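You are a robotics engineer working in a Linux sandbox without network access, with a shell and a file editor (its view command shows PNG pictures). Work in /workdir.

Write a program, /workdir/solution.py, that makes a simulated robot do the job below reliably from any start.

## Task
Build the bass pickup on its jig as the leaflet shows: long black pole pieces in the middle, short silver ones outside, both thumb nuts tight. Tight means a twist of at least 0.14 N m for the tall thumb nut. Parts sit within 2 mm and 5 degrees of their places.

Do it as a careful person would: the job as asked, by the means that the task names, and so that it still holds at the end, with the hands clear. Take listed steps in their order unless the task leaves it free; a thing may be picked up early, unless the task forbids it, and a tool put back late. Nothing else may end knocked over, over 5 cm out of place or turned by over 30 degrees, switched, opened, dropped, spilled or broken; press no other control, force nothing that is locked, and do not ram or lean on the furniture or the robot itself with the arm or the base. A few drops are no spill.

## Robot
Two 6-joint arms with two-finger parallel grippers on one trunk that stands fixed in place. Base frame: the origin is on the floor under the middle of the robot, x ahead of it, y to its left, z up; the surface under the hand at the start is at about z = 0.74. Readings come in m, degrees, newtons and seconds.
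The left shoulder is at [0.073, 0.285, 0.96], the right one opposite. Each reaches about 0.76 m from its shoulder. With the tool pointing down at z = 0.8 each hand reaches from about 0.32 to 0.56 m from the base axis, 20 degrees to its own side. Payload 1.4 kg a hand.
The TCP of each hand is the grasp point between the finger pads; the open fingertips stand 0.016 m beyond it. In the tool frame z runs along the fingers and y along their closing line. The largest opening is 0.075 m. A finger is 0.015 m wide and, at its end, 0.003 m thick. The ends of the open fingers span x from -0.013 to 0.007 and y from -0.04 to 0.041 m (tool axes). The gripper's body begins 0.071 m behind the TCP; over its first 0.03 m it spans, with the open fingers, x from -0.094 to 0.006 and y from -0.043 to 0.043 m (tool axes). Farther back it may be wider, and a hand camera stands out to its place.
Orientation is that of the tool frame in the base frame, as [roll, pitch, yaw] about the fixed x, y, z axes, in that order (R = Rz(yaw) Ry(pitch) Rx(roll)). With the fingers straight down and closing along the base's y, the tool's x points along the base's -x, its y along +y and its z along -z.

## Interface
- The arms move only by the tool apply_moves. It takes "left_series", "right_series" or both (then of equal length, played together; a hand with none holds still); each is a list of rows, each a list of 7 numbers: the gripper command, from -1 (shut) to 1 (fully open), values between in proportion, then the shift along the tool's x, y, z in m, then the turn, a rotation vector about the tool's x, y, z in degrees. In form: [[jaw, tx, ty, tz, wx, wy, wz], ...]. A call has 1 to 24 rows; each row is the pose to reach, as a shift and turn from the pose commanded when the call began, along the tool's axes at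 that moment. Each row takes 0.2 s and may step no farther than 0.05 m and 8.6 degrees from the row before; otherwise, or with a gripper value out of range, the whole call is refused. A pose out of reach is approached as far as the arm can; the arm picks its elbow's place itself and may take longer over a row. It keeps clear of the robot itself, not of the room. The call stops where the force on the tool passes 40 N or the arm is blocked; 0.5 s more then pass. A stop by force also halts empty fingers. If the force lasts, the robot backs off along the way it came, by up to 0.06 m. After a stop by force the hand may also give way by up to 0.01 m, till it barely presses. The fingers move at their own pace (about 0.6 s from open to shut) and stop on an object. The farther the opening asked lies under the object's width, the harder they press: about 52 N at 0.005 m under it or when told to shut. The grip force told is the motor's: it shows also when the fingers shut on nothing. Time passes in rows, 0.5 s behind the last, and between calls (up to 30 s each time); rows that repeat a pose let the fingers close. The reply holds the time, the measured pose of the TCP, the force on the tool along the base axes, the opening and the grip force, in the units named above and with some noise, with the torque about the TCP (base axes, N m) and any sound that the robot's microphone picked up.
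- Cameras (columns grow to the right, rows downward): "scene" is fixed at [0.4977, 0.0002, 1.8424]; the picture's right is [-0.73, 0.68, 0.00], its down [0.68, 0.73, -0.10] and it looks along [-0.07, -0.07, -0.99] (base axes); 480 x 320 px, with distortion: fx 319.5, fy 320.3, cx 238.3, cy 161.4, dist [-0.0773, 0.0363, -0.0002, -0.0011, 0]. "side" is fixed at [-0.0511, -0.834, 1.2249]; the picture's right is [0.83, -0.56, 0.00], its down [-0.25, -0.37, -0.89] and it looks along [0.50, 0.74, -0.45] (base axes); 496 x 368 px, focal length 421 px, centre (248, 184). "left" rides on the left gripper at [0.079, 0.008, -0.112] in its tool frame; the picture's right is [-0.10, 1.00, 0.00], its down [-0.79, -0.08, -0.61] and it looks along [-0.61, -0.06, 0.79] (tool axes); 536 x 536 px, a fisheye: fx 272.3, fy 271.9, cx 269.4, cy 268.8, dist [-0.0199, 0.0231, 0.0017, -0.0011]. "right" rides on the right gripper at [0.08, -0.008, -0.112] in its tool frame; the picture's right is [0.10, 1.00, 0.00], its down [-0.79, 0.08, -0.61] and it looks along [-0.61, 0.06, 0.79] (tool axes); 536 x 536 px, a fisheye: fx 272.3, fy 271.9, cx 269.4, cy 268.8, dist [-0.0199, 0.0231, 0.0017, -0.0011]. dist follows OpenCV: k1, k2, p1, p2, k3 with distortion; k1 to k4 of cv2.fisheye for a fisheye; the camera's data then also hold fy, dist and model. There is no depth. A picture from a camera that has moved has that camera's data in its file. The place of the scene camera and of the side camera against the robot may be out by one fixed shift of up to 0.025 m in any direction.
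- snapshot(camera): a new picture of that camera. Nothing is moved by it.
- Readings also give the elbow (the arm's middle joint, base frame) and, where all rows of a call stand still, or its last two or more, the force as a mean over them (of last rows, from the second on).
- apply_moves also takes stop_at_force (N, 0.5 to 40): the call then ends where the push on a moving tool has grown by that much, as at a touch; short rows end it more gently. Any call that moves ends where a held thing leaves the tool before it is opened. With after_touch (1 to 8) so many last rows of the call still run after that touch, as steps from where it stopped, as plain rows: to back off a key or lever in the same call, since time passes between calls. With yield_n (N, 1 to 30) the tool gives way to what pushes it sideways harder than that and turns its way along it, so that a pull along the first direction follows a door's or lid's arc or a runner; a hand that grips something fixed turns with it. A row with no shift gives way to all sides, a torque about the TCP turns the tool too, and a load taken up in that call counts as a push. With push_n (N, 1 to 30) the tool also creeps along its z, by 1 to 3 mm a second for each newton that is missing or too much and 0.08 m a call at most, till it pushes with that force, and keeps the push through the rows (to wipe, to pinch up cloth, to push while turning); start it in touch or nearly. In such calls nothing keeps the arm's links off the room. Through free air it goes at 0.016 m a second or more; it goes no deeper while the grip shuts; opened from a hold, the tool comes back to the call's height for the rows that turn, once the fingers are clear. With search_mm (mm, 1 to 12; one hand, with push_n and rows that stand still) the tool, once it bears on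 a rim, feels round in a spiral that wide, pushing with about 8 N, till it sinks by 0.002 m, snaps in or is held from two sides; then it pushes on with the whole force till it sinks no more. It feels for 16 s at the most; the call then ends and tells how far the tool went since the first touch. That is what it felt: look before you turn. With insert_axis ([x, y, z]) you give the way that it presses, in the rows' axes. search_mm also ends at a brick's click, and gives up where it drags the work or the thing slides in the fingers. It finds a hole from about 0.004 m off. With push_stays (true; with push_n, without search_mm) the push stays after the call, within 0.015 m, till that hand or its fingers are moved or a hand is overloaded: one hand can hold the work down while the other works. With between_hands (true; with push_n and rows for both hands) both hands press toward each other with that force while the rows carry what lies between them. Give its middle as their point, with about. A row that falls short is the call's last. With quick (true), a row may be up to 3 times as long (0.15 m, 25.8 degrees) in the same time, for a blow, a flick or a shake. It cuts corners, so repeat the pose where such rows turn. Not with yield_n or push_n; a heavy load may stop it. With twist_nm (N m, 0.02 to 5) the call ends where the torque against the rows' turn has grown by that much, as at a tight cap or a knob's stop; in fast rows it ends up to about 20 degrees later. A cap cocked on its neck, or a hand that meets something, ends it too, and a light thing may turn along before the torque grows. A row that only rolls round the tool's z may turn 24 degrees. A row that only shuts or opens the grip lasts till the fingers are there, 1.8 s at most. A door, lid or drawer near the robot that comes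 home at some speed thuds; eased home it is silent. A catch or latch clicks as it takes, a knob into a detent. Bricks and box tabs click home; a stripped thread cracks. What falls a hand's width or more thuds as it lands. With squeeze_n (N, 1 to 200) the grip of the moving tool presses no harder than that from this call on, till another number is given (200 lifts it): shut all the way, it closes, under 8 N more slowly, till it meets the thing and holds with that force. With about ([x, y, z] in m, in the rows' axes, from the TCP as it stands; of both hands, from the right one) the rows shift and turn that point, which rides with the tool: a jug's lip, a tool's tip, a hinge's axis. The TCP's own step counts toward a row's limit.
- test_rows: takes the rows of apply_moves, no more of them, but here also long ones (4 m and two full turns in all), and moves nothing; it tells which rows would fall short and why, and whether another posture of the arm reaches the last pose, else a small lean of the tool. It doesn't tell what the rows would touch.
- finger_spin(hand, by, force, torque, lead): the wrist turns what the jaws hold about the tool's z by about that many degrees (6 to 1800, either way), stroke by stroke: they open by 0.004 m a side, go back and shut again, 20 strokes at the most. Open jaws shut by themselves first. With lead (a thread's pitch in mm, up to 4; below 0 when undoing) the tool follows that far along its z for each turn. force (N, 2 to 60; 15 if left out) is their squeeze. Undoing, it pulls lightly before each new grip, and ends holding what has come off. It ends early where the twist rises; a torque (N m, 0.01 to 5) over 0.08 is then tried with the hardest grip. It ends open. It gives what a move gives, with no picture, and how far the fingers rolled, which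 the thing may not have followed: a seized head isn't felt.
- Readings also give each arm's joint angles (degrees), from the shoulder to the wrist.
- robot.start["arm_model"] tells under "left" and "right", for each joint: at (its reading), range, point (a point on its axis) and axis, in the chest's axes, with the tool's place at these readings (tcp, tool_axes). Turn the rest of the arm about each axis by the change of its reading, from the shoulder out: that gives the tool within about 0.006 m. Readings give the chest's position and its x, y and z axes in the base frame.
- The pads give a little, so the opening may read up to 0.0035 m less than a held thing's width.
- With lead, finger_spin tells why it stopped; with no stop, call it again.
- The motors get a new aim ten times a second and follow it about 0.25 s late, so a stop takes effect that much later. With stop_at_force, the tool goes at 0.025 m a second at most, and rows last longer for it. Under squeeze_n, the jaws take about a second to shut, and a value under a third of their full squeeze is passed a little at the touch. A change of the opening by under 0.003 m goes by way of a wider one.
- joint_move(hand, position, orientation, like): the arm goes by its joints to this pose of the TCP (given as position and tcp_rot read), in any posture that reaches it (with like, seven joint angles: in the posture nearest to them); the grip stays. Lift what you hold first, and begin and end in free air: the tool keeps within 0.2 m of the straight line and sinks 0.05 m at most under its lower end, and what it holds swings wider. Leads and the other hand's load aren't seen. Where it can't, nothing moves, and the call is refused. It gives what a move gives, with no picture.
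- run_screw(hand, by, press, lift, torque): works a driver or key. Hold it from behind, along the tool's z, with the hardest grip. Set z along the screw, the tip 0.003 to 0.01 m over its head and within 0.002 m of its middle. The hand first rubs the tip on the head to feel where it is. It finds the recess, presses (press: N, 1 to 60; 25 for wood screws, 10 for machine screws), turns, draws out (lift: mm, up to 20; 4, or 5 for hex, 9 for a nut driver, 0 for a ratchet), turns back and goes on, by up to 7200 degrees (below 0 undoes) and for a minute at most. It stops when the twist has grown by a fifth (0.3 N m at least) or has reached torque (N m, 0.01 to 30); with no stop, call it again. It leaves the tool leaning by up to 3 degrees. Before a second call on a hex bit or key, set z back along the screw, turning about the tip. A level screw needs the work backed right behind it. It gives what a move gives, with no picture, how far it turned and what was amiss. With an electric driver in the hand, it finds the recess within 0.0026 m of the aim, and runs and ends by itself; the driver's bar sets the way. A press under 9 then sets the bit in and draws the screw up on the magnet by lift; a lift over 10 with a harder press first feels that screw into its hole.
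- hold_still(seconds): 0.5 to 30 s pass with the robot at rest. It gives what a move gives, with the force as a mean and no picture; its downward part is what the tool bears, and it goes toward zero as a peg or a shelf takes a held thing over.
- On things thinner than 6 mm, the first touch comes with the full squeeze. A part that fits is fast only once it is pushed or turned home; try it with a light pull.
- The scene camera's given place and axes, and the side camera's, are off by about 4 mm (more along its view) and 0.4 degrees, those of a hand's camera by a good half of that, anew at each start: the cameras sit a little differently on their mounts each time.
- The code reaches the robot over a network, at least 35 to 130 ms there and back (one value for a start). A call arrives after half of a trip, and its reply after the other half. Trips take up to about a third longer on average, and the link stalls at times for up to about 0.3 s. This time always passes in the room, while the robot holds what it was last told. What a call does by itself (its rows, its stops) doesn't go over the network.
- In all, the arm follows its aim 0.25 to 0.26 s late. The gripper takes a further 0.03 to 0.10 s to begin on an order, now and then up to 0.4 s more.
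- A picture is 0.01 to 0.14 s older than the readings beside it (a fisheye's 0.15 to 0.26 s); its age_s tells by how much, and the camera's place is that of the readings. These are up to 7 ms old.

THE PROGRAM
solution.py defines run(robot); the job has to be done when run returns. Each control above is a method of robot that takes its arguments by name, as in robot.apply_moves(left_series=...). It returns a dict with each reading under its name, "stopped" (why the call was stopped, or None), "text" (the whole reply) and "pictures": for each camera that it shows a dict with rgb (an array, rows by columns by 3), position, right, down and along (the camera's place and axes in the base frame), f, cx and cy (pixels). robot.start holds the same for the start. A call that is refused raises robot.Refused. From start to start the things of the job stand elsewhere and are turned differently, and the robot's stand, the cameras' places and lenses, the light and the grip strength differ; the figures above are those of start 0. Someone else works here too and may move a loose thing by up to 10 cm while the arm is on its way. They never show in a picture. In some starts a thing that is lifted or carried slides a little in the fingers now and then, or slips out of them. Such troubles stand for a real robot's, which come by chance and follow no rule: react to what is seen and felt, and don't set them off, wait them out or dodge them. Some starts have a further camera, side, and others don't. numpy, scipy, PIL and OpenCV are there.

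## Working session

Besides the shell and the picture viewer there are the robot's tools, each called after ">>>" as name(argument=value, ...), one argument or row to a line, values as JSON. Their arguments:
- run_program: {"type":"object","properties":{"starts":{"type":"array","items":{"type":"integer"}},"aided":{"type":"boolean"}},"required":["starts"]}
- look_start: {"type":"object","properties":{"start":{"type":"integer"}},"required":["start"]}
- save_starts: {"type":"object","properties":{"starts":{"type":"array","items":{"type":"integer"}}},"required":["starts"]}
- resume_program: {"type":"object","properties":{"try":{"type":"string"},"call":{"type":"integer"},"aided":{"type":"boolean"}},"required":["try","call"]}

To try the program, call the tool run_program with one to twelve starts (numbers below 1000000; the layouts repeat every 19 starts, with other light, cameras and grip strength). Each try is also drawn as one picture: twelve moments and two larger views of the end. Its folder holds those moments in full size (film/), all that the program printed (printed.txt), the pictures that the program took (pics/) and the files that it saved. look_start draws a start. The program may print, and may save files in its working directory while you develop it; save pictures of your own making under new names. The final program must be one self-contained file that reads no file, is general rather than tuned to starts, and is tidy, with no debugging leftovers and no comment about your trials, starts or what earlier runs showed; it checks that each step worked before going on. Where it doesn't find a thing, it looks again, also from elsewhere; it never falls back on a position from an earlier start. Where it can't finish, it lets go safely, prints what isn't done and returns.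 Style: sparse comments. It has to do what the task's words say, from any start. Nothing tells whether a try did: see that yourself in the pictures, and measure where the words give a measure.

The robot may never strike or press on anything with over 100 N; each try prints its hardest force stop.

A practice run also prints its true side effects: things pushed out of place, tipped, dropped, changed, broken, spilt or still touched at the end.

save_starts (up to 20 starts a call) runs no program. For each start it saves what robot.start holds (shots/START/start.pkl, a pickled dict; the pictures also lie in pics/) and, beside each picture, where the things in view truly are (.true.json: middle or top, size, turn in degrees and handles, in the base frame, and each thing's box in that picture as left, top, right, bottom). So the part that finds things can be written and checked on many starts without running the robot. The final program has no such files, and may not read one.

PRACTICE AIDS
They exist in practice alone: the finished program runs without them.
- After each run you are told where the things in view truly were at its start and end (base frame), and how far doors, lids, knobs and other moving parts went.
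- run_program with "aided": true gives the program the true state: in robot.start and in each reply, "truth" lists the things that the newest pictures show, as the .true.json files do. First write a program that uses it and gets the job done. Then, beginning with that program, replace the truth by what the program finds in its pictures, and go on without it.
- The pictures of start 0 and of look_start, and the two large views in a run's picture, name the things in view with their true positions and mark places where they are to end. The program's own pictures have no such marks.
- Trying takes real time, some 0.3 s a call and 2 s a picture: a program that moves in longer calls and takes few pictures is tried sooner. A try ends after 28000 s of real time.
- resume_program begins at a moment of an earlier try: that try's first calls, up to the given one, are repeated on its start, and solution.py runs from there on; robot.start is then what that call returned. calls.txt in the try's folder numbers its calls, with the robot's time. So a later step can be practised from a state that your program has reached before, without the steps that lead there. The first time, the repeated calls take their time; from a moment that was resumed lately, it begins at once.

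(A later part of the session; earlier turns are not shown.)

View /workdir/v/a.png

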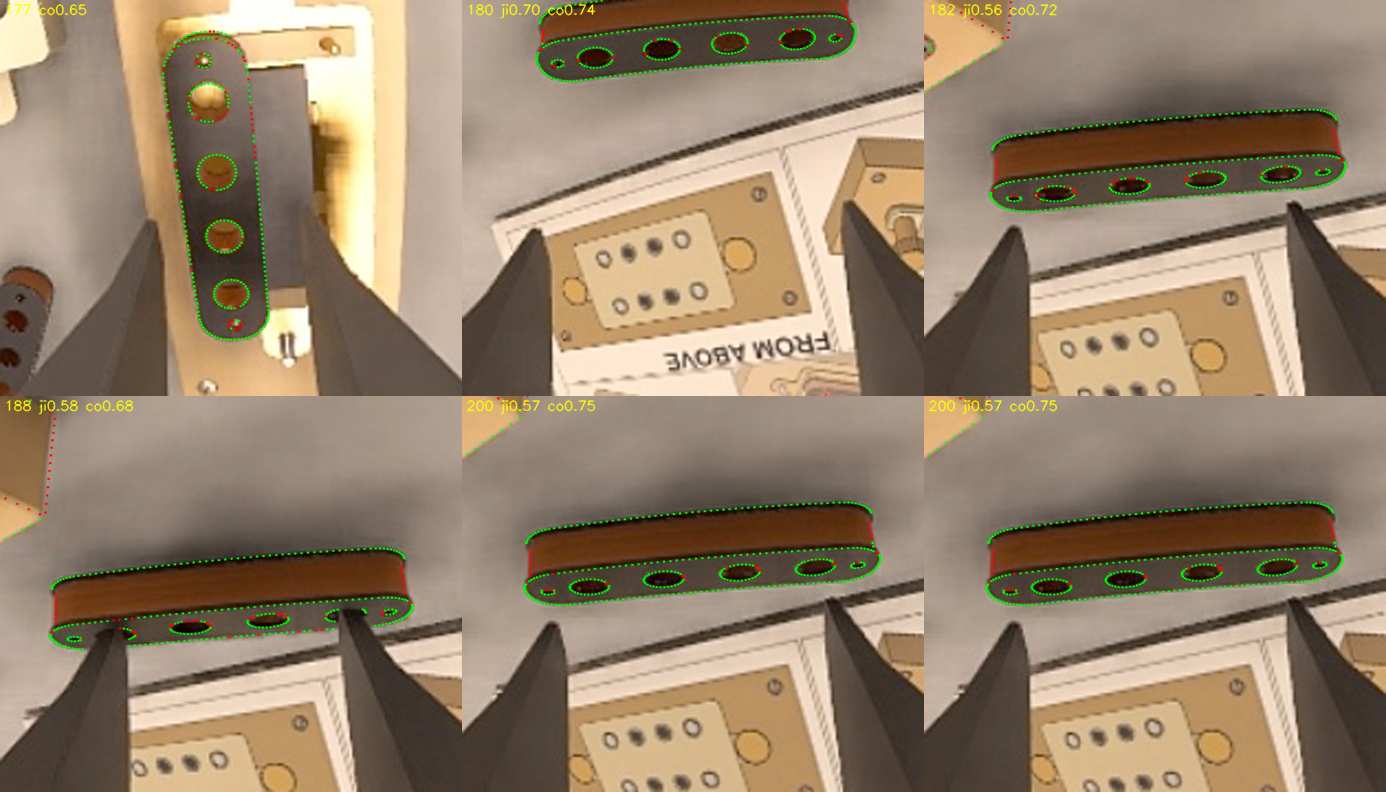

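```bash
cd /workdir; ls; wc -l src/*.py dev/*.py | tail -40; cat dev/mk.sh; cat src/a_geom.py src/b_shape.py
```

```text
__pycache__
dev
kin_check.py
mont.py
pics
runs
shots
solution.py
src
src_old
start0
tab.py
v
    17 dev/o2.py
     9 dev/o3.py
    11 dev/o4.py
    13 dev/o5.py
    15 dev/o6.py
    40 dev/o7.py
     6 dev/o8.py
    18 dev/o9.py
    20 dev/ov.py
     9 dev/p1.py
    14 dev/p10.py
     7 dev/p11.py
    17 dev/p2.py
    39 dev/p3.py
    29 dev/p4.py
    21 dev/p5.py
    32 dev/p6.py
    23 dev/p7.py
    10 dev/p8.py
     4 dev/p9.py
     9 dev/pl.py
    24 dev/rep.py
    16 dev/s1.py
    20 dev/s10.py
    12 dev/s2.py
     7 dev/s3.py
    36 dev/s4.py
    30 dev/s5.py
    16 dev/s6.py
    11 dev/s7.py
    10 dev/s8.py
    22 dev/s9.py
    52 dev/shapes_p.py
    20 dev/vis.py
    15 dev/x1.py
    24 dev/x2.py
   126 dev/x3.py
    16 dev/x4.py
    25 dev/x5.py
  3300 total
#!/bin/bash
cd /workdir; cat src/*.py dev/aid.py dev/$1 > solution.py; python3 -m py_compile solution.py
"""Builds the two-coil bass pickup on its jig."""
import collections
import contextlib
import itertools

import cv2
import numpy as np
from scipy import fft, ndimage
from scipy.spatial import ConvexHull
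from scipy.spatial.transform import Rotation

cv2.setNumThreads(1)
MM = 0.001
DEG = np.pi / 180
TABLE = 0.74
UP = np.array([0.0, 0.0, 1.0])
UNITS = np.array([MM] * 3 + [DEG] * 3)
SIDE = {"left": -1, "right": 1}


# ---------------------------------------------------------------- frames

def turn(vector):
    return cv2.Rodrigues(np.asarray(vector, float))[0]


def turn_of(R):
    return Rotation.from_matrix(R[:3, :3]).as_rotvec()


def rot(axis, degrees):
    return turn(np.eye(3)["xyz".index(axis)] * degrees * DEG)


def frame(p=(0, 0, 0), R=None):
    T = np.eye(4)
    T[:3, 3] = p
    if R is not None:
        T[:3, :3] = R
    return T


def inv(T):
    R = T[:3, :3].T
    return frame(-R @ T[:3, 3], R)


def apply(T, points):
    return np.asarray(points, float) @ T[:3, :3].T + T[:3, 3]


def twist(x):
    return frame(x[:3], turn(x[3:]))


def untwist(T):
    return np.r_[T[:3, 3], turn_of(T)]


def adjoint(T):
    A = np.zeros((6, 6))
    A[:3, :3] = A[3:, 3:] = T[:3, :3]
    A[:3, 3:] = np.cross(T[:3, 3], T[:3, :3].T).T
    return A


def shifted(T, by):
    return frame(T[:3, 3] + by, T[:3, :3])


def raised(T, mm):
    return shifted(T, UP * mm * MM)


def place(x=0.0, y=0.0, z=0.0, yaw=0.0):
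    """A level frame from mm and degrees."""
    return frame(np.array([x, y, z]) * MM, rot("z", yaw))


def levelled(T, z):
    return frame((*T[:2, 3], z), rot("z", yaw_of(T)))


def yaw_of(T):
    return np.arctan2(T[1, 0], T[0, 0]) / DEG


def tilt_of(T):
    return np.arccos(np.clip(T[2, 2], -1, 1)) / DEG


def wrap(degrees, period=360):
    return (degrees + period / 2) % period - period / 2


def norm(v):
    return float(np.linalg.norm(v))


def unit(v):
    return v / (np.linalg.norm(v, axis=-1, keepdims=True) + 1e-12)


def sigmas(*values):
    """Covariance of a pose from six standard deviations in mm and degrees."""
    return np.diag((np.array(values, float) * UNITS) ** 2)


def spread(xy, z, tilt, yaw):
    return sigmas(xy, xy, z, tilt, tilt, yaw)
# ---------------------------------------------------------------- shapes

class Slab:
    """An upright prism with rounded corners and round holes, given in mm."""

    def __init__(self, length, width, corner, bottom, top, at=(0, 0), holes=(), rims="tb", flanked=True):
        self.half = np.array([length, width]) * MM / 2
        self.r = min(corner * MM, *self.half)
        self.z0, self.z1 = bottom * MM, top * MM
        self.at = np.array(at, float) * MM
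        self.holes = [(np.array(h[:2]) * MM, h[2] * MM / 2) for h in holes]
        self.rims, self.flanked = rims, flanked

    def distance(self, xy, holes=True):
        q = np.abs(xy - self.at) - (self.half - self.r)
        d = np.hypot(np.maximum(q[..., 0], 0), np.maximum(q[..., 1], 0))
        d += np.minimum(np.maximum(q[..., 0], q[..., 1]), 0) - self.r
        for c, r in self.holes if holes else ():
            d = np.maximum(d, r - np.hypot(xy[..., 0] - c[0], xy[..., 1] - c[1]))
        return d

    def outline(self, step):
        """Runs of points with their outward normals."""
        core = self.half - self.r
        for k, sign in itertools.product((0, 1), (1, -1)):
            count = int(round(2 * core[1 - k] / step))
            if count:
                n = np.eye(2)[k] * sign
                along = ((np.arange(count) + 0.5) / count * 2 - 1) * core[1 - k]
                yield self.at + n * self.half + np.outer(along, np.eye(2)[1 - k]), np.tile(n, (count, 1))
        arcs = [(self.at + core * s, self.r, s, 1) for s in QUADRANTS if self.r > 0]
        arcs += [(c, r, s, -1) for c, r in self.holes for s in QUADRANTS]
        for c, r, s, out in arcs:
            count = max(2, int(round(r * np.pi / 2 / step * 1.5)))
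            a = (np.arange(count) + 0.5) / count * np.pi / 2
            n = np.c_[np.cos(a), np.sin(a)] * s
            yield c + r * n, n * out

    def flanks(self, eye):
        """Upright edges that show from the eye."""
        core = self.half - self.r
        for s in QUADRANTS:
            c = self.at + core * s
            d = eye[:2] - c
            if self.r == 0:
                if (d * s).max() > 0:
                    yield c, s / np.sqrt(2)
            elif norm(d) > self.r:
                for side in (1, -1):
                    a = np.arctan2(d[1], d[0]) + side * np.arccos(self.r / norm(d))
                    n = np.array([np.cos(a), np.sin(a)])
                    if (n * s).min() >= 0:
                        yield c + self.r * n, n

    def blocks(self, points, eye, grow=0.0):
        d = eye - points
        d[np.abs(d) < 1e-9] = 1e-9
        a = (np.r_[self.at - self.half, self.z0] - grow - points) / d
        b = (np.r_[self.at + self.half, self.z1] + grow - points) / d
        near = np.maximum(np.minimum(a, b).max(1), 0)
        far = np.minimum(np.maximum(a, b).min(1), 1)
        hit = near < far
        if hit.any():
            t = near[hit, None] + (far - near)[hit, None] * np.linspace(0.02, 0.98, 9)
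            xy = points[hit, None, :2] + t[..., None] * d[hit, None, :2]
            hit[hit] = self.distance(xy).min(1) < grow
        return hit


QUADRANTS = [np.array(s, float) for s in itertools.product((1, -1), repeat=2)]


def disc(diameter, bottom, top, at=(0, 0), **more):
    return Slab(diameter, diameter, diameter, bottom, top, at, **more)


def mirrored(x, y):
    return sorted({(sx * x, sy * y) for sx in (1, -1) for sy in (1, -1)})


class Shape:
    """A part made of slabs: origin under its middle, x along it, z up."""

    def __init__(self, slabs, step=1.5):
        self.slabs, self.step = slabs, step * MM
        self.high = np.max([np.r_[s.at + s.half, s.z1] for s in slabs], 0)
        self.middle = np.array([0, 0, self.high[2] / 2])
        self.radius = norm(self.high - self.middle)
        rows = []
        for slab in slabs:
            for xy, n in slab.outline(self.step):
                for rim, z, up in (("t", slab.z1, 1), ("b", slab.z0, -1)):
                    if rim not in slab.rims:
                        continue
                    keep = np.ones(len(xy), bool)
                    for other in slabs:
                        if other is not slab and other.z0 < z - up * 1e-5 < other.z1:
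                            keep &= other.distance(xy + n * 1e-4, holes=False) > 0
                    one = np.ones(len(xy))
                    rows.append(np.c_[xy, z * one, n, 0 * one, up * one][keep])
        self.rims = np.vstack(rows)

    def edges(self, eye):
        """Points, tangents and outward directions of the edges that show from the eye."""
        p, n, up = self.rims[:, :3], self.rims[:, 3:6], self.rims[:, 6]
        facing = (((eye - p) * n).sum(1) > 0) | ((eye[2] - p[:, 2]) * up > 0)
        rows = [np.c_[p, np.cross(UP, n), n + np.outer(up, UP)][facing]]
        for slab in self.slabs:
            count = int((slab.z1 - slab.z0) / self.step * 1.5)
            if count > 1 and slab.flanked:
                z = slab.z0 + (np.arange(count) + 0.5) / count * (slab.z1 - slab.z0)
                for xy, out in slab.flanks(eye):
                    row = np.tile(np.r_[xy, 0, UP, out, 0], (count, 1))
                    row[:, 2] = z
                    rows.append(row)
        rows = np.vstack(rows)
        rows = rows[~self.blocks(rows[:, :3] + rows[:, 6:9] * 0.12 * MM, eye)]
        return rows[:, :3], rows[:, 3:6], rows[:, 6:9]

    def blocks(self, points, eye, grow=0.0):
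        hidden = np.zeros(len(points), bool)
        for slab in self.slabs:
            hidden |= slab.blocks(points, eye, grow)
        return hidden

    def clearance(self, points):
        """How far the points are from the part, if they come down from above."""
        above = np.min([np.maximum(s.distance(points[..., :2], holes=False), points[..., 2] - s.z1) for s in self.slabs], 0)
        return np.maximum(above, min(s.z0 for s in self.slabs) - 3 * MM - points[..., 2])


class Jaws:
    """The fingers and the gripper's body in the tool frame, as the hand's camera sees them."""
    middle, radius = np.zeros(3), 1.0

    def __init__(self, width):
        inner, tip, kink, corner = (6.5, 0, 15.2), (6.5, 2.6, 15.2), (6.5, 7.35, -11.45), (6.45, 20.2, -42)
        heel, back = (-10.84, -0.23, 8), (-54.9, 2.78, -40)
        waist = [kink, (6.5, 0, -11.45), (-22, 0, -11.45), (-15, 7.35, -11.45)]
        blocks = [waist + [inner, tip, heel, (-1, 0, 15.2), (-1, 1.5, 15.2)],
                  waist + [corner, back, (6.5, 4, -56), (6.5, 27, -56), (-60, 0, -56), (-60, 20, -56)]]
        lines = [(tip, kink, 0.1, 0.9, 16), (kink, corner, 0.08, 0.85, 24), (inner, tip, 0.3, 0.7, 3),
                 (heel, back, 0.1, 0.8, 30)]
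        self.hulls = [ConvexHull(np.array(list(itertools.product((-94, 6), (-47, 47), (-56, -200)))) * MM).equations]
        rows = []
        for side in (1, -1):
            def put(p):
                return (np.array(p, float) * MM + [0, width / 2, 0]) * [1, side, 1]
            for a, b, start, end, count in lines:
                a, b = put(a), put(b)
                rows.append(np.c_[a + np.outer(np.linspace(start, end, count), b - a), np.tile(unit(b - a), (count, 1))])
            self.hulls += [ConvexHull(put(block)).equations for block in blocks]
        self.rows = np.vstack(rows)

    def edges(self, eye):
        return self.rows[:, :3], self.rows[:, 3:], np.zeros((len(self.rows), 3))

    def blocks(self, points, eye, grow=0.0):
        hidden = np.zeros(len(points), bool)
        for planes in self.hulls:
            a, b = points @ planes[:, :3].T + planes[:, 3] - grow, planes[:, :3] @ eye + planes[:, 3] - grow
            t = a / np.where(np.abs(a - b) < 1e-12, 1e-12, a - b)
            hidden |= np.where(a > 0, np.where(b > 0, 2, t), 0).max(1) < np.where(b > 0, t, 1).min(1)
        return hidden


# ---------------------------------------------------------------- the parts

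def bores(places, diameter):
    return [(*p, diameter) for p in places]


STUDS, PINS = mirrored(60, 0), mirrored(39.5, 16)
INNER, OUTER = mirrored(9.5, 16), mirrored(28.5, 16)
RACK_HOLES = mirrored(15, 17) + mirrored(45, 17)
COIL_HOLES = bores(mirrored(9.5, 0) + mirrored(28.5, 0), 10)
JIG_TOP, STUD_TOP, PLATE_TOP, PIN_TOP = 20.0, 34.8, 1.6, 19.0


def pole(length):
    return Shape([disc(9.5, 1, length - 1, rims=""), disc(8.9, 0.6, length - 0.6)], 1.0)


SHAPES = {
    "jig": Shape([Slab(184.1, 79.8, 0, 2, JIG_TOP)] + [disc(4.8, JIG_TOP, STUD_TOP, p) for p in STUDS]
                 + [disc(6.8, JIG_TOP, 21.1, p, rims="t") for p in mirrored(82, 29.8)], 2.0),
    "tray": Shape([Slab(130, 170.4, 0, 0, 5.4)]
                  + [Slab(4.7, 21.7, 0, 5.4, 14, (x, 63.6)) for x in (-45, -20, 20, 45)]
                  + [Slab(5.7, w, 0, 5.4, 14, (x, y)) for x in (-25, 25) for y, w in ((20.6, 23.6), (-39.7, 49.8))], 2.5),
    "rack": Shape([Slab(121.8, 61.9, 4, 5, 12.1, holes=bores(RACK_HOLES, 10.6), rims="t"),
                   Slab(121.8, 61.9, 0, 0, 5, rims="b")], 2.0),
    "leaflet": Shape([Slab(420, 281, 0, -60, 0, rims="t", flanked=False)], 6.0),
    "plate": Shape([Slab(98, 59, 4.2, 0, PLATE_TOP), Slab(137, 17.1, 6.1, 0, PLATE_TOP, holes=bores(STUDS, 5.5))]
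                   + [disc(2.5, PLATE_TOP, PIN_TOP, p) for p in PINS]
                   + [Slab(6, 1.5, 0, PLATE_TOP, 4.8, p) for p in mirrored(19, 11.7)]),
    "spacer": Shape([Slab(48, 8, 0, 0, 5.9, holes=bores(mirrored(16, 0), 3.3))], 1.0),
    "bar": Shape([Slab(69, 21, 0, 0, 6)], 1.2),
    "coil": Shape([Slab(90, 20.7, 9.1, 11.4, 12.6, holes=COIL_HOLES + bores(mirrored(39.5, 0), 3.6), rims="t"),
                   Slab(88, 18.7, 9.1, 1.2, 11.4, holes=COIL_HOLES, rims=""), Slab(90, 20.7, 9.1, 0, 1.2, rims="b")]),
    "long pole": pole(28),
    "short pole": pole(25),
    "shell": Shape([Slab(98.1, 59.1, 4.2, 0, 21.5, holes=bores(INNER + OUTER, 10.4)),
                    Slab(137, 17.1, 6.2, 0, 3, holes=bores(STUDS, 5.5))]),
    "nut": Shape([disc(11.5, 0, 19), disc(20, 19, 28.5)], 1.2),
}
```

```bash
cd /workdir; cat src/e_arm.py src/f_plan.py
```

```text
# ---------------------------------------------------------------- the arms

LOWEST = np.array([-148, -88, 30, -88, 2, -118.0])
HIGHEST = np.array([173, 118, 175, 88, 178, 118.0])
WRIST = np.array([[0, 0, 1.0], [0, 1, 0], [-1, 0, 0]])
LINKS = [(0.02, 0, 0), (0, 0, 0.264), (0.245, 0, 0.06), (0.074, 0, 0), (0, 0, 0), (0.1663, 0, -0.044)]
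BACKLASH = np.array([0.16, 0.04, 0.02, 0.02, 0.08, 0.1])
FRICTION = np.array([0.4, 1.0, 0.9, 0.6, 0.5, 0.6])
NUDGE_ERROR = np.array([0.06, 0.1, 0.15, 0.08, 0.08, 0.1])
# What to expect, and how surely: each joint's offset, its give under load and its backlash, then the shoulder's pose.
ARM_ERRORS = np.array([np.r_[0, 0.5, -0.6, 0.5, 0, 0, 0, -0.7, -0.5, -6.4, -1, 0, np.zeros(10), -0.74, 0],
                       np.r_[0.5, 0.6, 0.6, 2.4, 1.7, 2.4, 0.01, 0.5, 1, 1.7, 2, 1, BACKLASH, 20, 20, 20, 0.25, 0.3, 0.01]])
SUBSETS = np.array(list(itertools.product((0, 1), repeat=6)), float)


def shoulder(side):
    return np.array([0.06, -0.3 * side, 0.96])


def forward(side, q):
    """The tool's frame, and its twist for a degree of each joint."""
    axes = np.array([(0, 0, side), (0, 1, 0), (0, 1, 0), (0, 1, 0), (0, 0, -side), (side, 0, 0)], float)
    R, p, lines = np.eye(3), shoulder(side), []
    for axis, angle, link in zip(axes, q - np.array([0, 0, 90, 0, 90, 0]), LINKS):
        lines.append(np.r_[p, R @ axis])
        R = R @ turn(axis * angle * DEG)
        p = p + R @ link
    R, lines = R @ WRIST, np.array(lines)
    return frame(p, R), np.c_[np.cross(lines[:, 3:], p - lines[:, :3]) @ R, lines[:, 3:] @ R].T * DEG


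def inverse(side, T):
    """Joint angles for one or many tool frames. Out of reach, the elbow comes out straight."""
    R = T[..., :3, :3]
    w = T[..., :3, 3] - R @ [0.044, 0, 0.1663] - shoulder(side)
    a = np.arctan2(w[..., 1], w[..., 0])
    c, s = np.cos(a)[..., None], np.sin(a)[..., None]
    M = R @ WRIST.T
    ahead, across = c * M[..., 0, :] + s * M[..., 1, :], c * M[..., 1, :] - s * M[..., 0, :]
    pitch = np.arctan2(-M[..., 2, 0], ahead[..., 0])
    x, z = np.hypot(w[..., 0], w[..., 1]) - 0.02 - 0.074 * np.cos(pitch), w[..., 2] + 0.074 * np.sin(pitch)
    d, upper, lower = np.hypot(x, z), 0.264, np.hypot(0.245, 0.06)
    lift = np.pi / 2 - np.arctan2(z, x) - np.arccos(np.clip((upper ** 2 + d * d - lower ** 2) / (2 * upper * d), -1, 1))
    elbow = np.arccos(np.clip((d * d - upper ** 2 - lower ** 2) / (2 * upper * lower), -1, 1)) + np.arctan2(0.06, 0.245)
    return np.stack([side * a, lift, elbow, pitch - lift - elbow + np.pi / 2,
                     np.pi / 2 - side * np.arcsin(np.clip(across[..., 0], -1, 1)),
                     side * np.arctan2(-across[..., 2], across[..., 1])], -1) / DEG


def downward(yaw, pitch=0.0):
    """Fingers down, closing level, their tips leaning toward the yaw by the pitch."""
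    return rot("z", yaw) @ rot("y", 180 - pitch)


def read_pose(reply, name):
    return frame(reply[name + "_position"], Rotation.from_euler("xyz", reply[name + "_tcp_rot"], degrees=True).as_matrix())


class Mishap(Exception):
    """A step went wrong and is to be tried again."""


class Arm:
    """Moves in true places; its joint readings are off by errors that the world's filter follows."""

    def __init__(self, robot, world, name):
        self.robot, self.world, self.name, self.side = robot, world, name, SIDE[name]
        self.error = ARM_ERRORS[0].copy()
        self.at = world.allot(self, np.diag(ARM_ERRORS[1] ** 2))
        self.friction, self.extra = np.array([FRICTION, FRICTION]), np.zeros((2, 6))
        self.q, self.held, self.hold, self.opening, self.mounted = None, None, None, 0.075, False
        ahead = frame((0.43, -0.3 * self.side, 0.8), downward(0))
        self.locate(inverse(self.side, ahead))
        world.assume(self.pose, shifted(ahead, [1.5 * MM, 0, 0]), sigmas(1.4, 1.2, 1.4, 99, 99, 99))
        self.q = None
        self.take(robot.start)
        self.sent = self.q.copy()
        view = View(robot.start["pictures"][name])
        self.mount = Frame(world, inv(read_pose(robot.start, name)) @ view.T, spread(2.3, 2.3, 0.15, 0.15))
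        self.mount.parent = self

    def correct(self, change):
        self.error = self.error + change
        self.locate(self.q)

    def locate(self, q):
        self.q = q
        by_error = np.c_[np.eye(6), np.diag(self.load(q)), np.eye(6)]
        at_shoulder = frame(shoulder(self.side))
        self.base = at_shoulder @ twist(self.error[18:] * UNITS) @ inv(at_shoulder)
        T, self.J = forward(self.side, q + by_error @ self.error[:18])
        self.T = self.base @ T
        self.pose = known(self.T)
        self.pose.H[:, self.at] = np.c_[self.J @ by_error, adjoint(inv(T) @ at_shoulder) * UNITS]

    def load(self, q):
        T, J = forward(self.side, q)
        return T[2, :3] @ (J[:3] + np.cross(J[3:].T, [0, 0, -0.1]).T) / DEG

    def take(self, reply):
        self.reply, self.width = reply, reply[self.name + "_gripper_width"]
        q = np.array(reply[self.name + "_joint angles"], float)[[0, 1, 3, 4, 5, 6]]
        T, J = forward(self.side, q)
        weight = 1 / (np.array([0.1] * 3 + [0.04] * 3) * UNITS)
        A = J * weight[:, None]
        q += np.linalg.solve(A.T @ A + np.eye(6) / 0.04 ** 2, A.T @ (untwist(inv(T) @ read_pose(reply, self.name)) * weight))
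        if self.q is not None:
            moved, P, i = q - self.q, self.world.P, np.arange(self.at.start, self.at.stop)
            self.error[12:18] = np.clip(self.error[12:18] - moved * (np.abs(moved) > 0.06), -BACKLASH, BACKLASH)
            keep = np.where(np.abs(moved) > 2 * BACKLASH + 0.1, 0, 0.8)
            P[i[12:18]] *= keep[:, None]
            P[:, i[12:18]] *= keep
            P[i[12:18], i[12:18]] += (0.3 * BACKLASH + 0.02) ** 2
            P[i[:6], i[:6]] += 0.006 ** 2 * (np.abs(moved) + np.abs(moved).mean())
        self.locate(q)

    def ideal(self, T):
        return inverse(self.side, inv(self.base) @ T)

    def angles(self, T):
        """The joint readings at which the tool truly is at T."""
        q = self.ideal(T)
        return q - self.error[:6] - self.error[6:12] * self.load(q)

    def margin(self, T):
        q = self.ideal(T) - self.error[:6]
        return np.minimum(q - LOWEST, HIGHEST - q).min(-1)

    def call(self, series, **options):
        reply = self.robot.apply_moves(**{self.name + "_series": series}, **options)
        self.take(reply)
        if reply["stopped"]:
            self.sent = self.q.copy()
        return reply["stopped"]

    def send(self, rows, opening=None, **options):
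        """Sends joint angles, a row for each. Gives the reason if the robot stopped."""
        self.opening = self.opening if opening is None else opening
        rows = np.clip(rows, LOWEST - [0, 0, 12, 0, 0, 0], HIGHEST)
        way = [self.sent]
        for q in rows:
            x = untwist(inv(forward(self.side, way[-1])[0]) @ forward(self.side, q)[0])
            size = max(norm(x[:3]) / 0.048, norm(x[3:]) / (8.4 * DEG))
            way += [q] if size < 1 else list(np.linspace(way[-1], q, int(np.abs(q - way[-1]).max() / 1.5) + 3)[1:])
        for i in range(1, len(way), 24):
            back = inv(forward(self.side, self.sent)[0])
            moves = [untwist(back @ forward(self.side, q)[0]) / np.array([1] * 3 + [DEG] * 3) for q in way[i:i + 24]]
            self.sent = way[i + len(moves) - 1]
            stopped = self.call([[self.jaw(), *map(float, move)] for move in moves], **options)
            if stopped:
                return stopped

    def jaw(self):
        return float(np.clip(self.opening / 0.0375 - 1, -1, 1))

    def play(self, rows, opening=None, **options):
        stopped = self.send(rows, opening, **options)
        if stopped:
            raise Mishap(stopped.split(";")[0])

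    def steps(self, waypoints, speed=1.0):
        """Rows that lead through the waypoints, in steps that the robot takes."""
        way = np.array([self.sent, *waypoints])
        way = np.vstack([np.linspace(a, b, int(np.abs(b - a).max() / 3) + 2)[:-1] for a, b in zip(way, way[1:])] + [way[-1]])
        frames = [forward(self.side, q)[0] for q in way]
        x = np.array([untwist(inv(a) @ b) for a, b in zip(frames, frames[1:])])
        cost = np.maximum(np.linalg.norm(x[:, :3], axis=1) / 0.042, np.linalg.norm(x[:, 3:], axis=1) / (8 * DEG)) / speed
        done = np.r_[0, np.cumsum(cost + 1e-9)]
        at = np.linspace(0, done[-1], int(done[-1]) + 2)[1:]
        return np.stack([np.interp(at, done, way[:, j]) for j in range(6)], 1)

    def drag(self, direction, extra=0.0):
        """How far the command has to lead for the joints to move."""
        ahead, back = self.friction + extra
        return np.where(direction > 0, ahead, -back) * (direction != 0)

    @staticmethod
    def lack(direction, short):
        """What each joint's lead lacked, in either direction."""
        return np.array([np.clip(sign * short, -0.4, 0.4) * (direction == sign) for sign in (1, -1)])

    def go(self, *frames, speed=1.0, opening=None, free=False):
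        """Through the frames by the joints, leading each joint by its friction, which moves in free air teach."""
        goals = [self.angles(T) for T in frames]
        rows = self.steps(goals, speed)
        last = goals[-1] - (goals[-2] if len(goals) > 1 else self.q)
        direction = np.sign(last) * (np.abs(last) > 0.3)
        lead = goals[-1] + self.drag(direction) * 0.85
        self.play([*rows[:-1], goals[-1], lead, lead, goals[-1]], opening)
        self.extra *= 0.6
        if free:
            lack = self.lack(direction * (np.abs(last) > 2), goals[-1] - self.q)
            self.friction = np.clip(self.friction + 0.2 * lack, 0.6 * FRICTION, 1.5 * FRICTION)

    def line(self, T, speed=0.5, opening=None):
        x = untwist(inv(self.T) @ T)
        count = int(norm(x[:3]) / 0.015) + 1
        self.go(*[self.T @ twist(x * (i + 1) / count) for i in range(count)], speed=speed, opening=opening)

    def nudge(self, change):
        """Small joint moves: a short kick frees a joint from its friction for a moment."""
        direction = np.sign(change)
        change = change + (direction * BACKLASH + self.error[12:18]).clip(-2 * BACKLASH, 2 * BACKLASH) * (direction != 0)
        goal, drag, far = self.q + change, self.drag(direction, self.extra), np.abs(change) > 0.55
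        kick = np.where(far, goal + 0.85 * drag, self.q + drag + 2.5 * change)
        rows = [*self.steps([np.where(far, kick, self.q)])] * int(far.any())
        self.play([*rows, kick, goal, goal])
        self.extra = np.clip(0.9 * self.extra + 0.5 * self.lack(direction, goal - self.q), -0.4 * FRICTION, 0.4 * FRICTION)

    def best_nudge(self, miss, by_joint):
        """The joint moves that leave the least error, given that each moved joint lands a little off."""
        A = by_joint[None] * SUBSETS[:, None, :]
        size = (by_joint ** 2).sum(0)
        change = np.linalg.solve(A.transpose(0, 2, 1) @ A + np.diag(0.003 * size + 1e-6), (miss @ A)[..., None])[..., 0]
        left = ((change @ by_joint.T - miss) ** 2).sum(1)
        scatter = SUBSETS * NUDGE_ERROR ** 2 + np.minimum(0.35 * np.abs(change), 0.2) ** 2
        k = np.argmin(left + 0.6 * scatter @ size)
        return change[k] * SUBSETS[k]

    def miss(self, T):
        """The way to T in mm and degrees (along the pads, across them and up), and what each joint does to it."""
        across = unit(self.T[:3, 1] * [1, 1, 0])
        axes = np.kron(np.eye(2), np.array([np.cross(across, UP), across, UP]) @ self.T[:3, :3]) / UNITS[:, None]
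        return axes @ untwist(inv(self.T) @ T), axes @ self.J

    def settle(self, T, tolerance, tries=6):
        for _ in range(tries):
            miss, J = self.miss(T)
            change = self.best_nudge(miss / tolerance, J / np.array(tolerance)[:, None])
            if (np.abs(miss) < tolerance).all() or not change.any():
                return
            self.nudge(change)

    def grip(self, opening, **options):
        self.play([self.sent] * 2, opening, **options)

    def view(self, picture=None):
        view = View(picture or self.robot.snapshot(camera=self.name)["pictures"][self.name])
        view.camera = lambda: self.mount.pose
        view.screens = [(Jaws(self.width), inv(self.mount.local))]
        return view

    def find_mount(self, view):
        """The fingers in the picture tell where the camera sits on the hand."""
        seen = self.mount.pose.inv() @ self.pose
        before = self.world.cov(seen) + spread(0.25, 0.25, 0.05, 0.05)
        best = fit(view, Jaws(self.width), seen.T, before, tries=3000)
        self.mounted = best.quality > 0.6
        if self.mounted:
            self.world.learn(seen, before, best.pose, best.cov)


# ---------------------------------------------------------------- grips

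FINGERTIPS = np.array([(x, 0, 15.5) for x in (6.5, -1)]) * MM
TRAVEL = 0.845
ROUND = ("long pole", "short pole", "nut")
ALL_ROUND = range(0, 360, 30)

# Where the fingers take a part, which ways they may close there, its width there, how high over its underside
# the fingertips stay, and how poor the grip is. A rough grip serves only to move the part on the table.
Style = collections.namedtuple("Style", "at yaws width tip cost")
ROUGH, IN_HOLES = 1.5, 4.0
STYLES = {
    "plate": [Style((39.5, 0), (0, 180), 34.5, 5.5, 0)] + [Style((39.5, y), ALL_ROUND, 2.5, 6, ROUGH) for y in (16, -16)],
    "spacer": [Style((0, 0), (0,), 8, 0.8, 0), Style((0, 0), (90,), 48, 0.8, 1)],
    "bar": [Style((0, 0), (0,), 21, 1, 0), Style((22, 0), (0, 180), 21, 1, ROUGH), Style((0, 0), (90,), 69, 1, 2)],
    "coil": [Style((0, 0), (0,), 20.7, 1.5, 0), Style((26, 0), (0, 180), 20.7, 1.5, ROUGH),
             Style((0, 0), (90,), 47, 9, IN_HOLES)],
    "long pole": [Style((0, 0), (0,), 9.5, 16.5, 0)],
    "short pole": [Style((0, 0), (0,), 9.5, 14.5, 0)],
    "shell": [Style((0, 0), (0,), 59.1, 7, 0), Style((30, 0), (0, 180), 59.1, 4, ROUGH),
              Style((0, 16), (90, 270), 46.6, 18, IN_HOLES)],
    "nut": [Style((0, 0), (0,), 20, 20.5, 0)],
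}
Hold = collections.namedtuple("Hold", "style pad G")
Grip = collections.namedtuple("Grip", "cost arm hold like opening")
Way = collections.namedtuple("Way", "cost take put")


def holds(kind):
    """The ways to hold a part; G is the tool in the part's frame, pad is the point of the tool that pinches."""
    pad = np.array([0.5 if kind in ROUND or kind == "plate" else 2.5, 0, 12]) * MM
    for style, pitch in itertools.product(STYLES[kind], range(-50, 66, 5)):
        for yaw in style.yaws:
            R = downward(yaw, pitch)
            rise = ((pad - FINGERTIPS) @ R[2]).max()
            yield Hold(style, pad, frame(np.array([*style.at, style.tip]) * MM + UP * rise - R @ pad, R))


def likenesses(kind):
    """The turns after which a part looks the same."""
    turns = [place(yaw=yaw) for yaw in range(0, 360, 15 if kind in ROUND else 180)]
    flip = frame(2 * SHAPES[kind].middle, rot("x", 180))
    return np.array(turns + [flip @ T for T in turns if "pole" in kind])


def off_table(tools):
    """The tool frames, lifted where the fingertips would touch the table, and by how much."""
    lift = np.maximum(0, TABLE + 0.7 * MM - tools[..., 2, 3] - (tools[..., 2, :3] @ FINGERTIPS.T).min(-1))
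    tools = tools.copy()
    tools[..., 2, 3] += lift
    return tools, lift


def hand_points(opening):
    """Points on the hand in the tool frame, and the room that each needs."""
    points = []
    for z, back, thick in ((15.5, -1, 2.6), (12, -5.5, 3.2), (8, -11, 3.9), (3, -15.5, 4.8), (-4, -22, 6), (-12, -29, 7.4),
                           (-26, -42, 13.5), (-42, -57, 20), (-56, -70, 27)):
        for share, side in itertools.product(np.linspace(0, 1, 3 if z > 5 else 6), (1, -1)):
            for y in (0, thick + (2.6 - thick) * share * 0.7):
                points.append((6.5 + (back - 6.5) * share, side * (opening / 2 + y), z, max(0, 4 - z) * 0.08))
    points += [(x, y, z, 6) for x in np.linspace(-94, 6, 6) for y in np.linspace(-47, 47, 6) for z in (-60, -100)]
    points += [(x, y, -112, 6) for x in (25, 45) for y in (-12, 12)] + [(80, y, -112, 20) for y in (-8, 8)]
    points = np.array(points) * MM
    return points[:, :3], points[:, 3]


OPEN_HAND = hand_points(75)[0]


def room_for(points, need, things):
    """The least clearance, in mm, of points in the room from things given as (shape, frame)."""
    room = 0.03
    for shape, T in things:
        local = apply(inv(T), points)
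        near = np.linalg.norm(local - shape.middle, axis=1) < shape.radius + 0.04
        if near.any():
            room = min(room, (shape.clearance(local[near]) - need[near]).min())
    return room / MM


def effort(arm, tools):
    """How ill the tool frames suit the arm; infinite where it can't come down to them."""
    tools, lift = off_table(tools)
    high = tools.copy()
    high[..., 2, 3] += 0.03
    margin = np.minimum(arm.margin(tools), arm.margin(high))
    pitch, roll = np.arcsin(np.clip(-tools[..., 2, 0], -1, 1)) / DEG, np.arcsin(np.clip(tools[..., 2, 1], -1, 1)) / DEG
    stretch = np.maximum(0, 88 - arm.ideal(tools)[..., 2])
    cost = (np.maximum(0, 12 - margin) / 8) ** 2 + (stretch / 32) ** 2 + ((pitch - 5) / 35) ** 2 + (roll / 25) ** 2
    return np.where((margin > 1) & (lift < 3 * MM) & (tools[..., 2, 2] < -0.35), cost, np.inf)


class Planner:
    """Finds grips that take one part from place to place."""

    def __init__(self, world, arms, thing):
        self.arms, self.kind, self.shape = arms, thing.kind, thing.shape
        self.others = [(t.shape, t.T) for t in world.things if t is not thing]
        self.holds, self.likes = list(holds(thing.kind)), likenesses(thing.kind)
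        self.G = self.likes @ np.array([hold.G for hold in self.holds])[:, None]
        self.costs = np.array([hold.style.cost for hold in self.holds])

    def efforts(self, arm, T, seated):
        cost = effort(arm, T @ self.G)
        if seated:
            cost[self.costs >= ROUGH] = np.inf
            if self.kind == "nut":
                cost = np.max([np.roll(cost, k, 1) for k in range(7)], 0)
        return cost

    def grip(self, arm, h, T, efforts, seated=False):
        """The best grip with this hold that has room, or None."""
        hold, best = self.holds[h], None
        in_holes = hold.style.cost == IN_HOLES
        for k in np.argsort(efforts):
            if efforts[k] >= (best.cost if best else np.inf):
                break
            tool = off_table(T @ self.G[h, k])[0]
            for gap in (3.7,) if in_holes else (7, 4.5, 2.5 if seated else 3):
                opening = min(hold.style.width + 2 * gap, 75)
                points, need = hand_points(opening)
                points = apply(tool, points)
                room = min(room_for(points + UP * 1.5 * MM, need, self.others),
                           room_for(points, need, [(self.shape, T)] * (not in_holes)) + 2,
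                           (points[:, 2] - TABLE - need).min() / MM + 3.3)
                cost = efforts[k] + (max(0, 4 - room) / 2.5) ** 2 + (7 - gap) / (15 if seated else 5)
                if room > 0.8 and (not best or cost < best.cost):
                    best = Grip(cost, arm, hold, self.likes[k], opening * MM)
                if room >= 4:
                    break
        return best

    def grips(self, T, seated, count):
        """Some of the best grips at T."""
        found = []
        for arm in self.arms:
            efforts = self.efforts(arm, T, seated)
            order = [h for h in np.argsort(efforts.min(1) + self.costs) if efforts[h].min() < np.inf]
            found += itertools.islice(filter(None, (self.grip(arm, h, T, efforts[h], seated) for h in order)), count)
        return found

    def direct(self, T, goal, seated=True):
        """The best way from T to the goal without letting go, or None."""
        options, best = [], None
        for arm in self.arms:
            here, there = self.efforts(arm, T, False), self.efforts(arm, goal, seated)
            bounds = here.min(1) + there.min(1) + self.costs
            options += [(bounds[h], arm, h, here[h], there[h]) for h in np.flatnonzero(bounds < np.inf)]
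        for bound, arm, h, here, there in sorted(options, key=lambda option: option[0]):
            if best and bound >= best.cost:
                break
            take = self.grip(arm, h, T, here)
            put = take and self.grip(arm, h, goal, there, seated)
            if put and (not best or take.cost + put.cost + self.costs[h] < best.cost):
                best = Way(take.cost + put.cost + self.costs[h], take, put)
        return best

    def free_places(self):
        """Frames on the table where the part has room."""
        outline = self.shape.rims[::max(1, len(self.shape.rims) // 40), :3]
        places = np.array([frame((x, y, TABLE), rot("z", yaw)) for x in np.arange(0.26, 0.58, 0.025)
                           for y in np.arange(-0.45, 0.48, 0.025) for yaw in range(0, 1 if self.kind in ROUND else 180, 30)])
        points = np.einsum("vij,nj->vni", places[:, :3, :3], outline * [1, 1, 0]) + places[:, None, :3, 3]
        room = np.full(len(places), 0.04)
        for shape, T in self.others:
            near = np.linalg.norm(places[:, :3, 3] - T[:3, 3], axis=1) < shape.radius + self.shape.radius + 0.05
            room[near] = np.minimum(room[near], shape.clearance(apply(inv(T), points[near] + UP * 3 * MM)).min(1, initial=1))
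        return places[room > 0.014], (0.04 - room[room > 0.014]) * 40

    def least_effort(self, grips, places):
        costs = [effort(g.arm, places[:, None] @ self.likes @ g.hold.G).min(1) + g.cost + g.hold.style.cost for g in grips]
        return np.min(costs + [np.full(len(places), np.inf)], 0)

    def staged(self, T, goal):
        """A way to a place on the table from which there is a good one to the goal, as (cost, way, place), or None."""
        places, cost = self.free_places()
        cost = cost + self.least_effort(self.grips(T, False, 5), places) + self.least_effort(self.grips(goal, True, 4), places)
        cost += np.linalg.norm(places[:, :3, 3] - T[:3, 3], axis=1) * 2
        found = []
        for v in np.argsort(cost)[:30]:
            first = cost[v] < np.inf and len(found) < 4 and self.direct(T, places[v], False)
            second = first and self.direct(places[v], goal)
            if second:
                found.append((first.cost + second.cost, first, places[v]))
        return min(found, key=lambda option: option[0], default=None)
```

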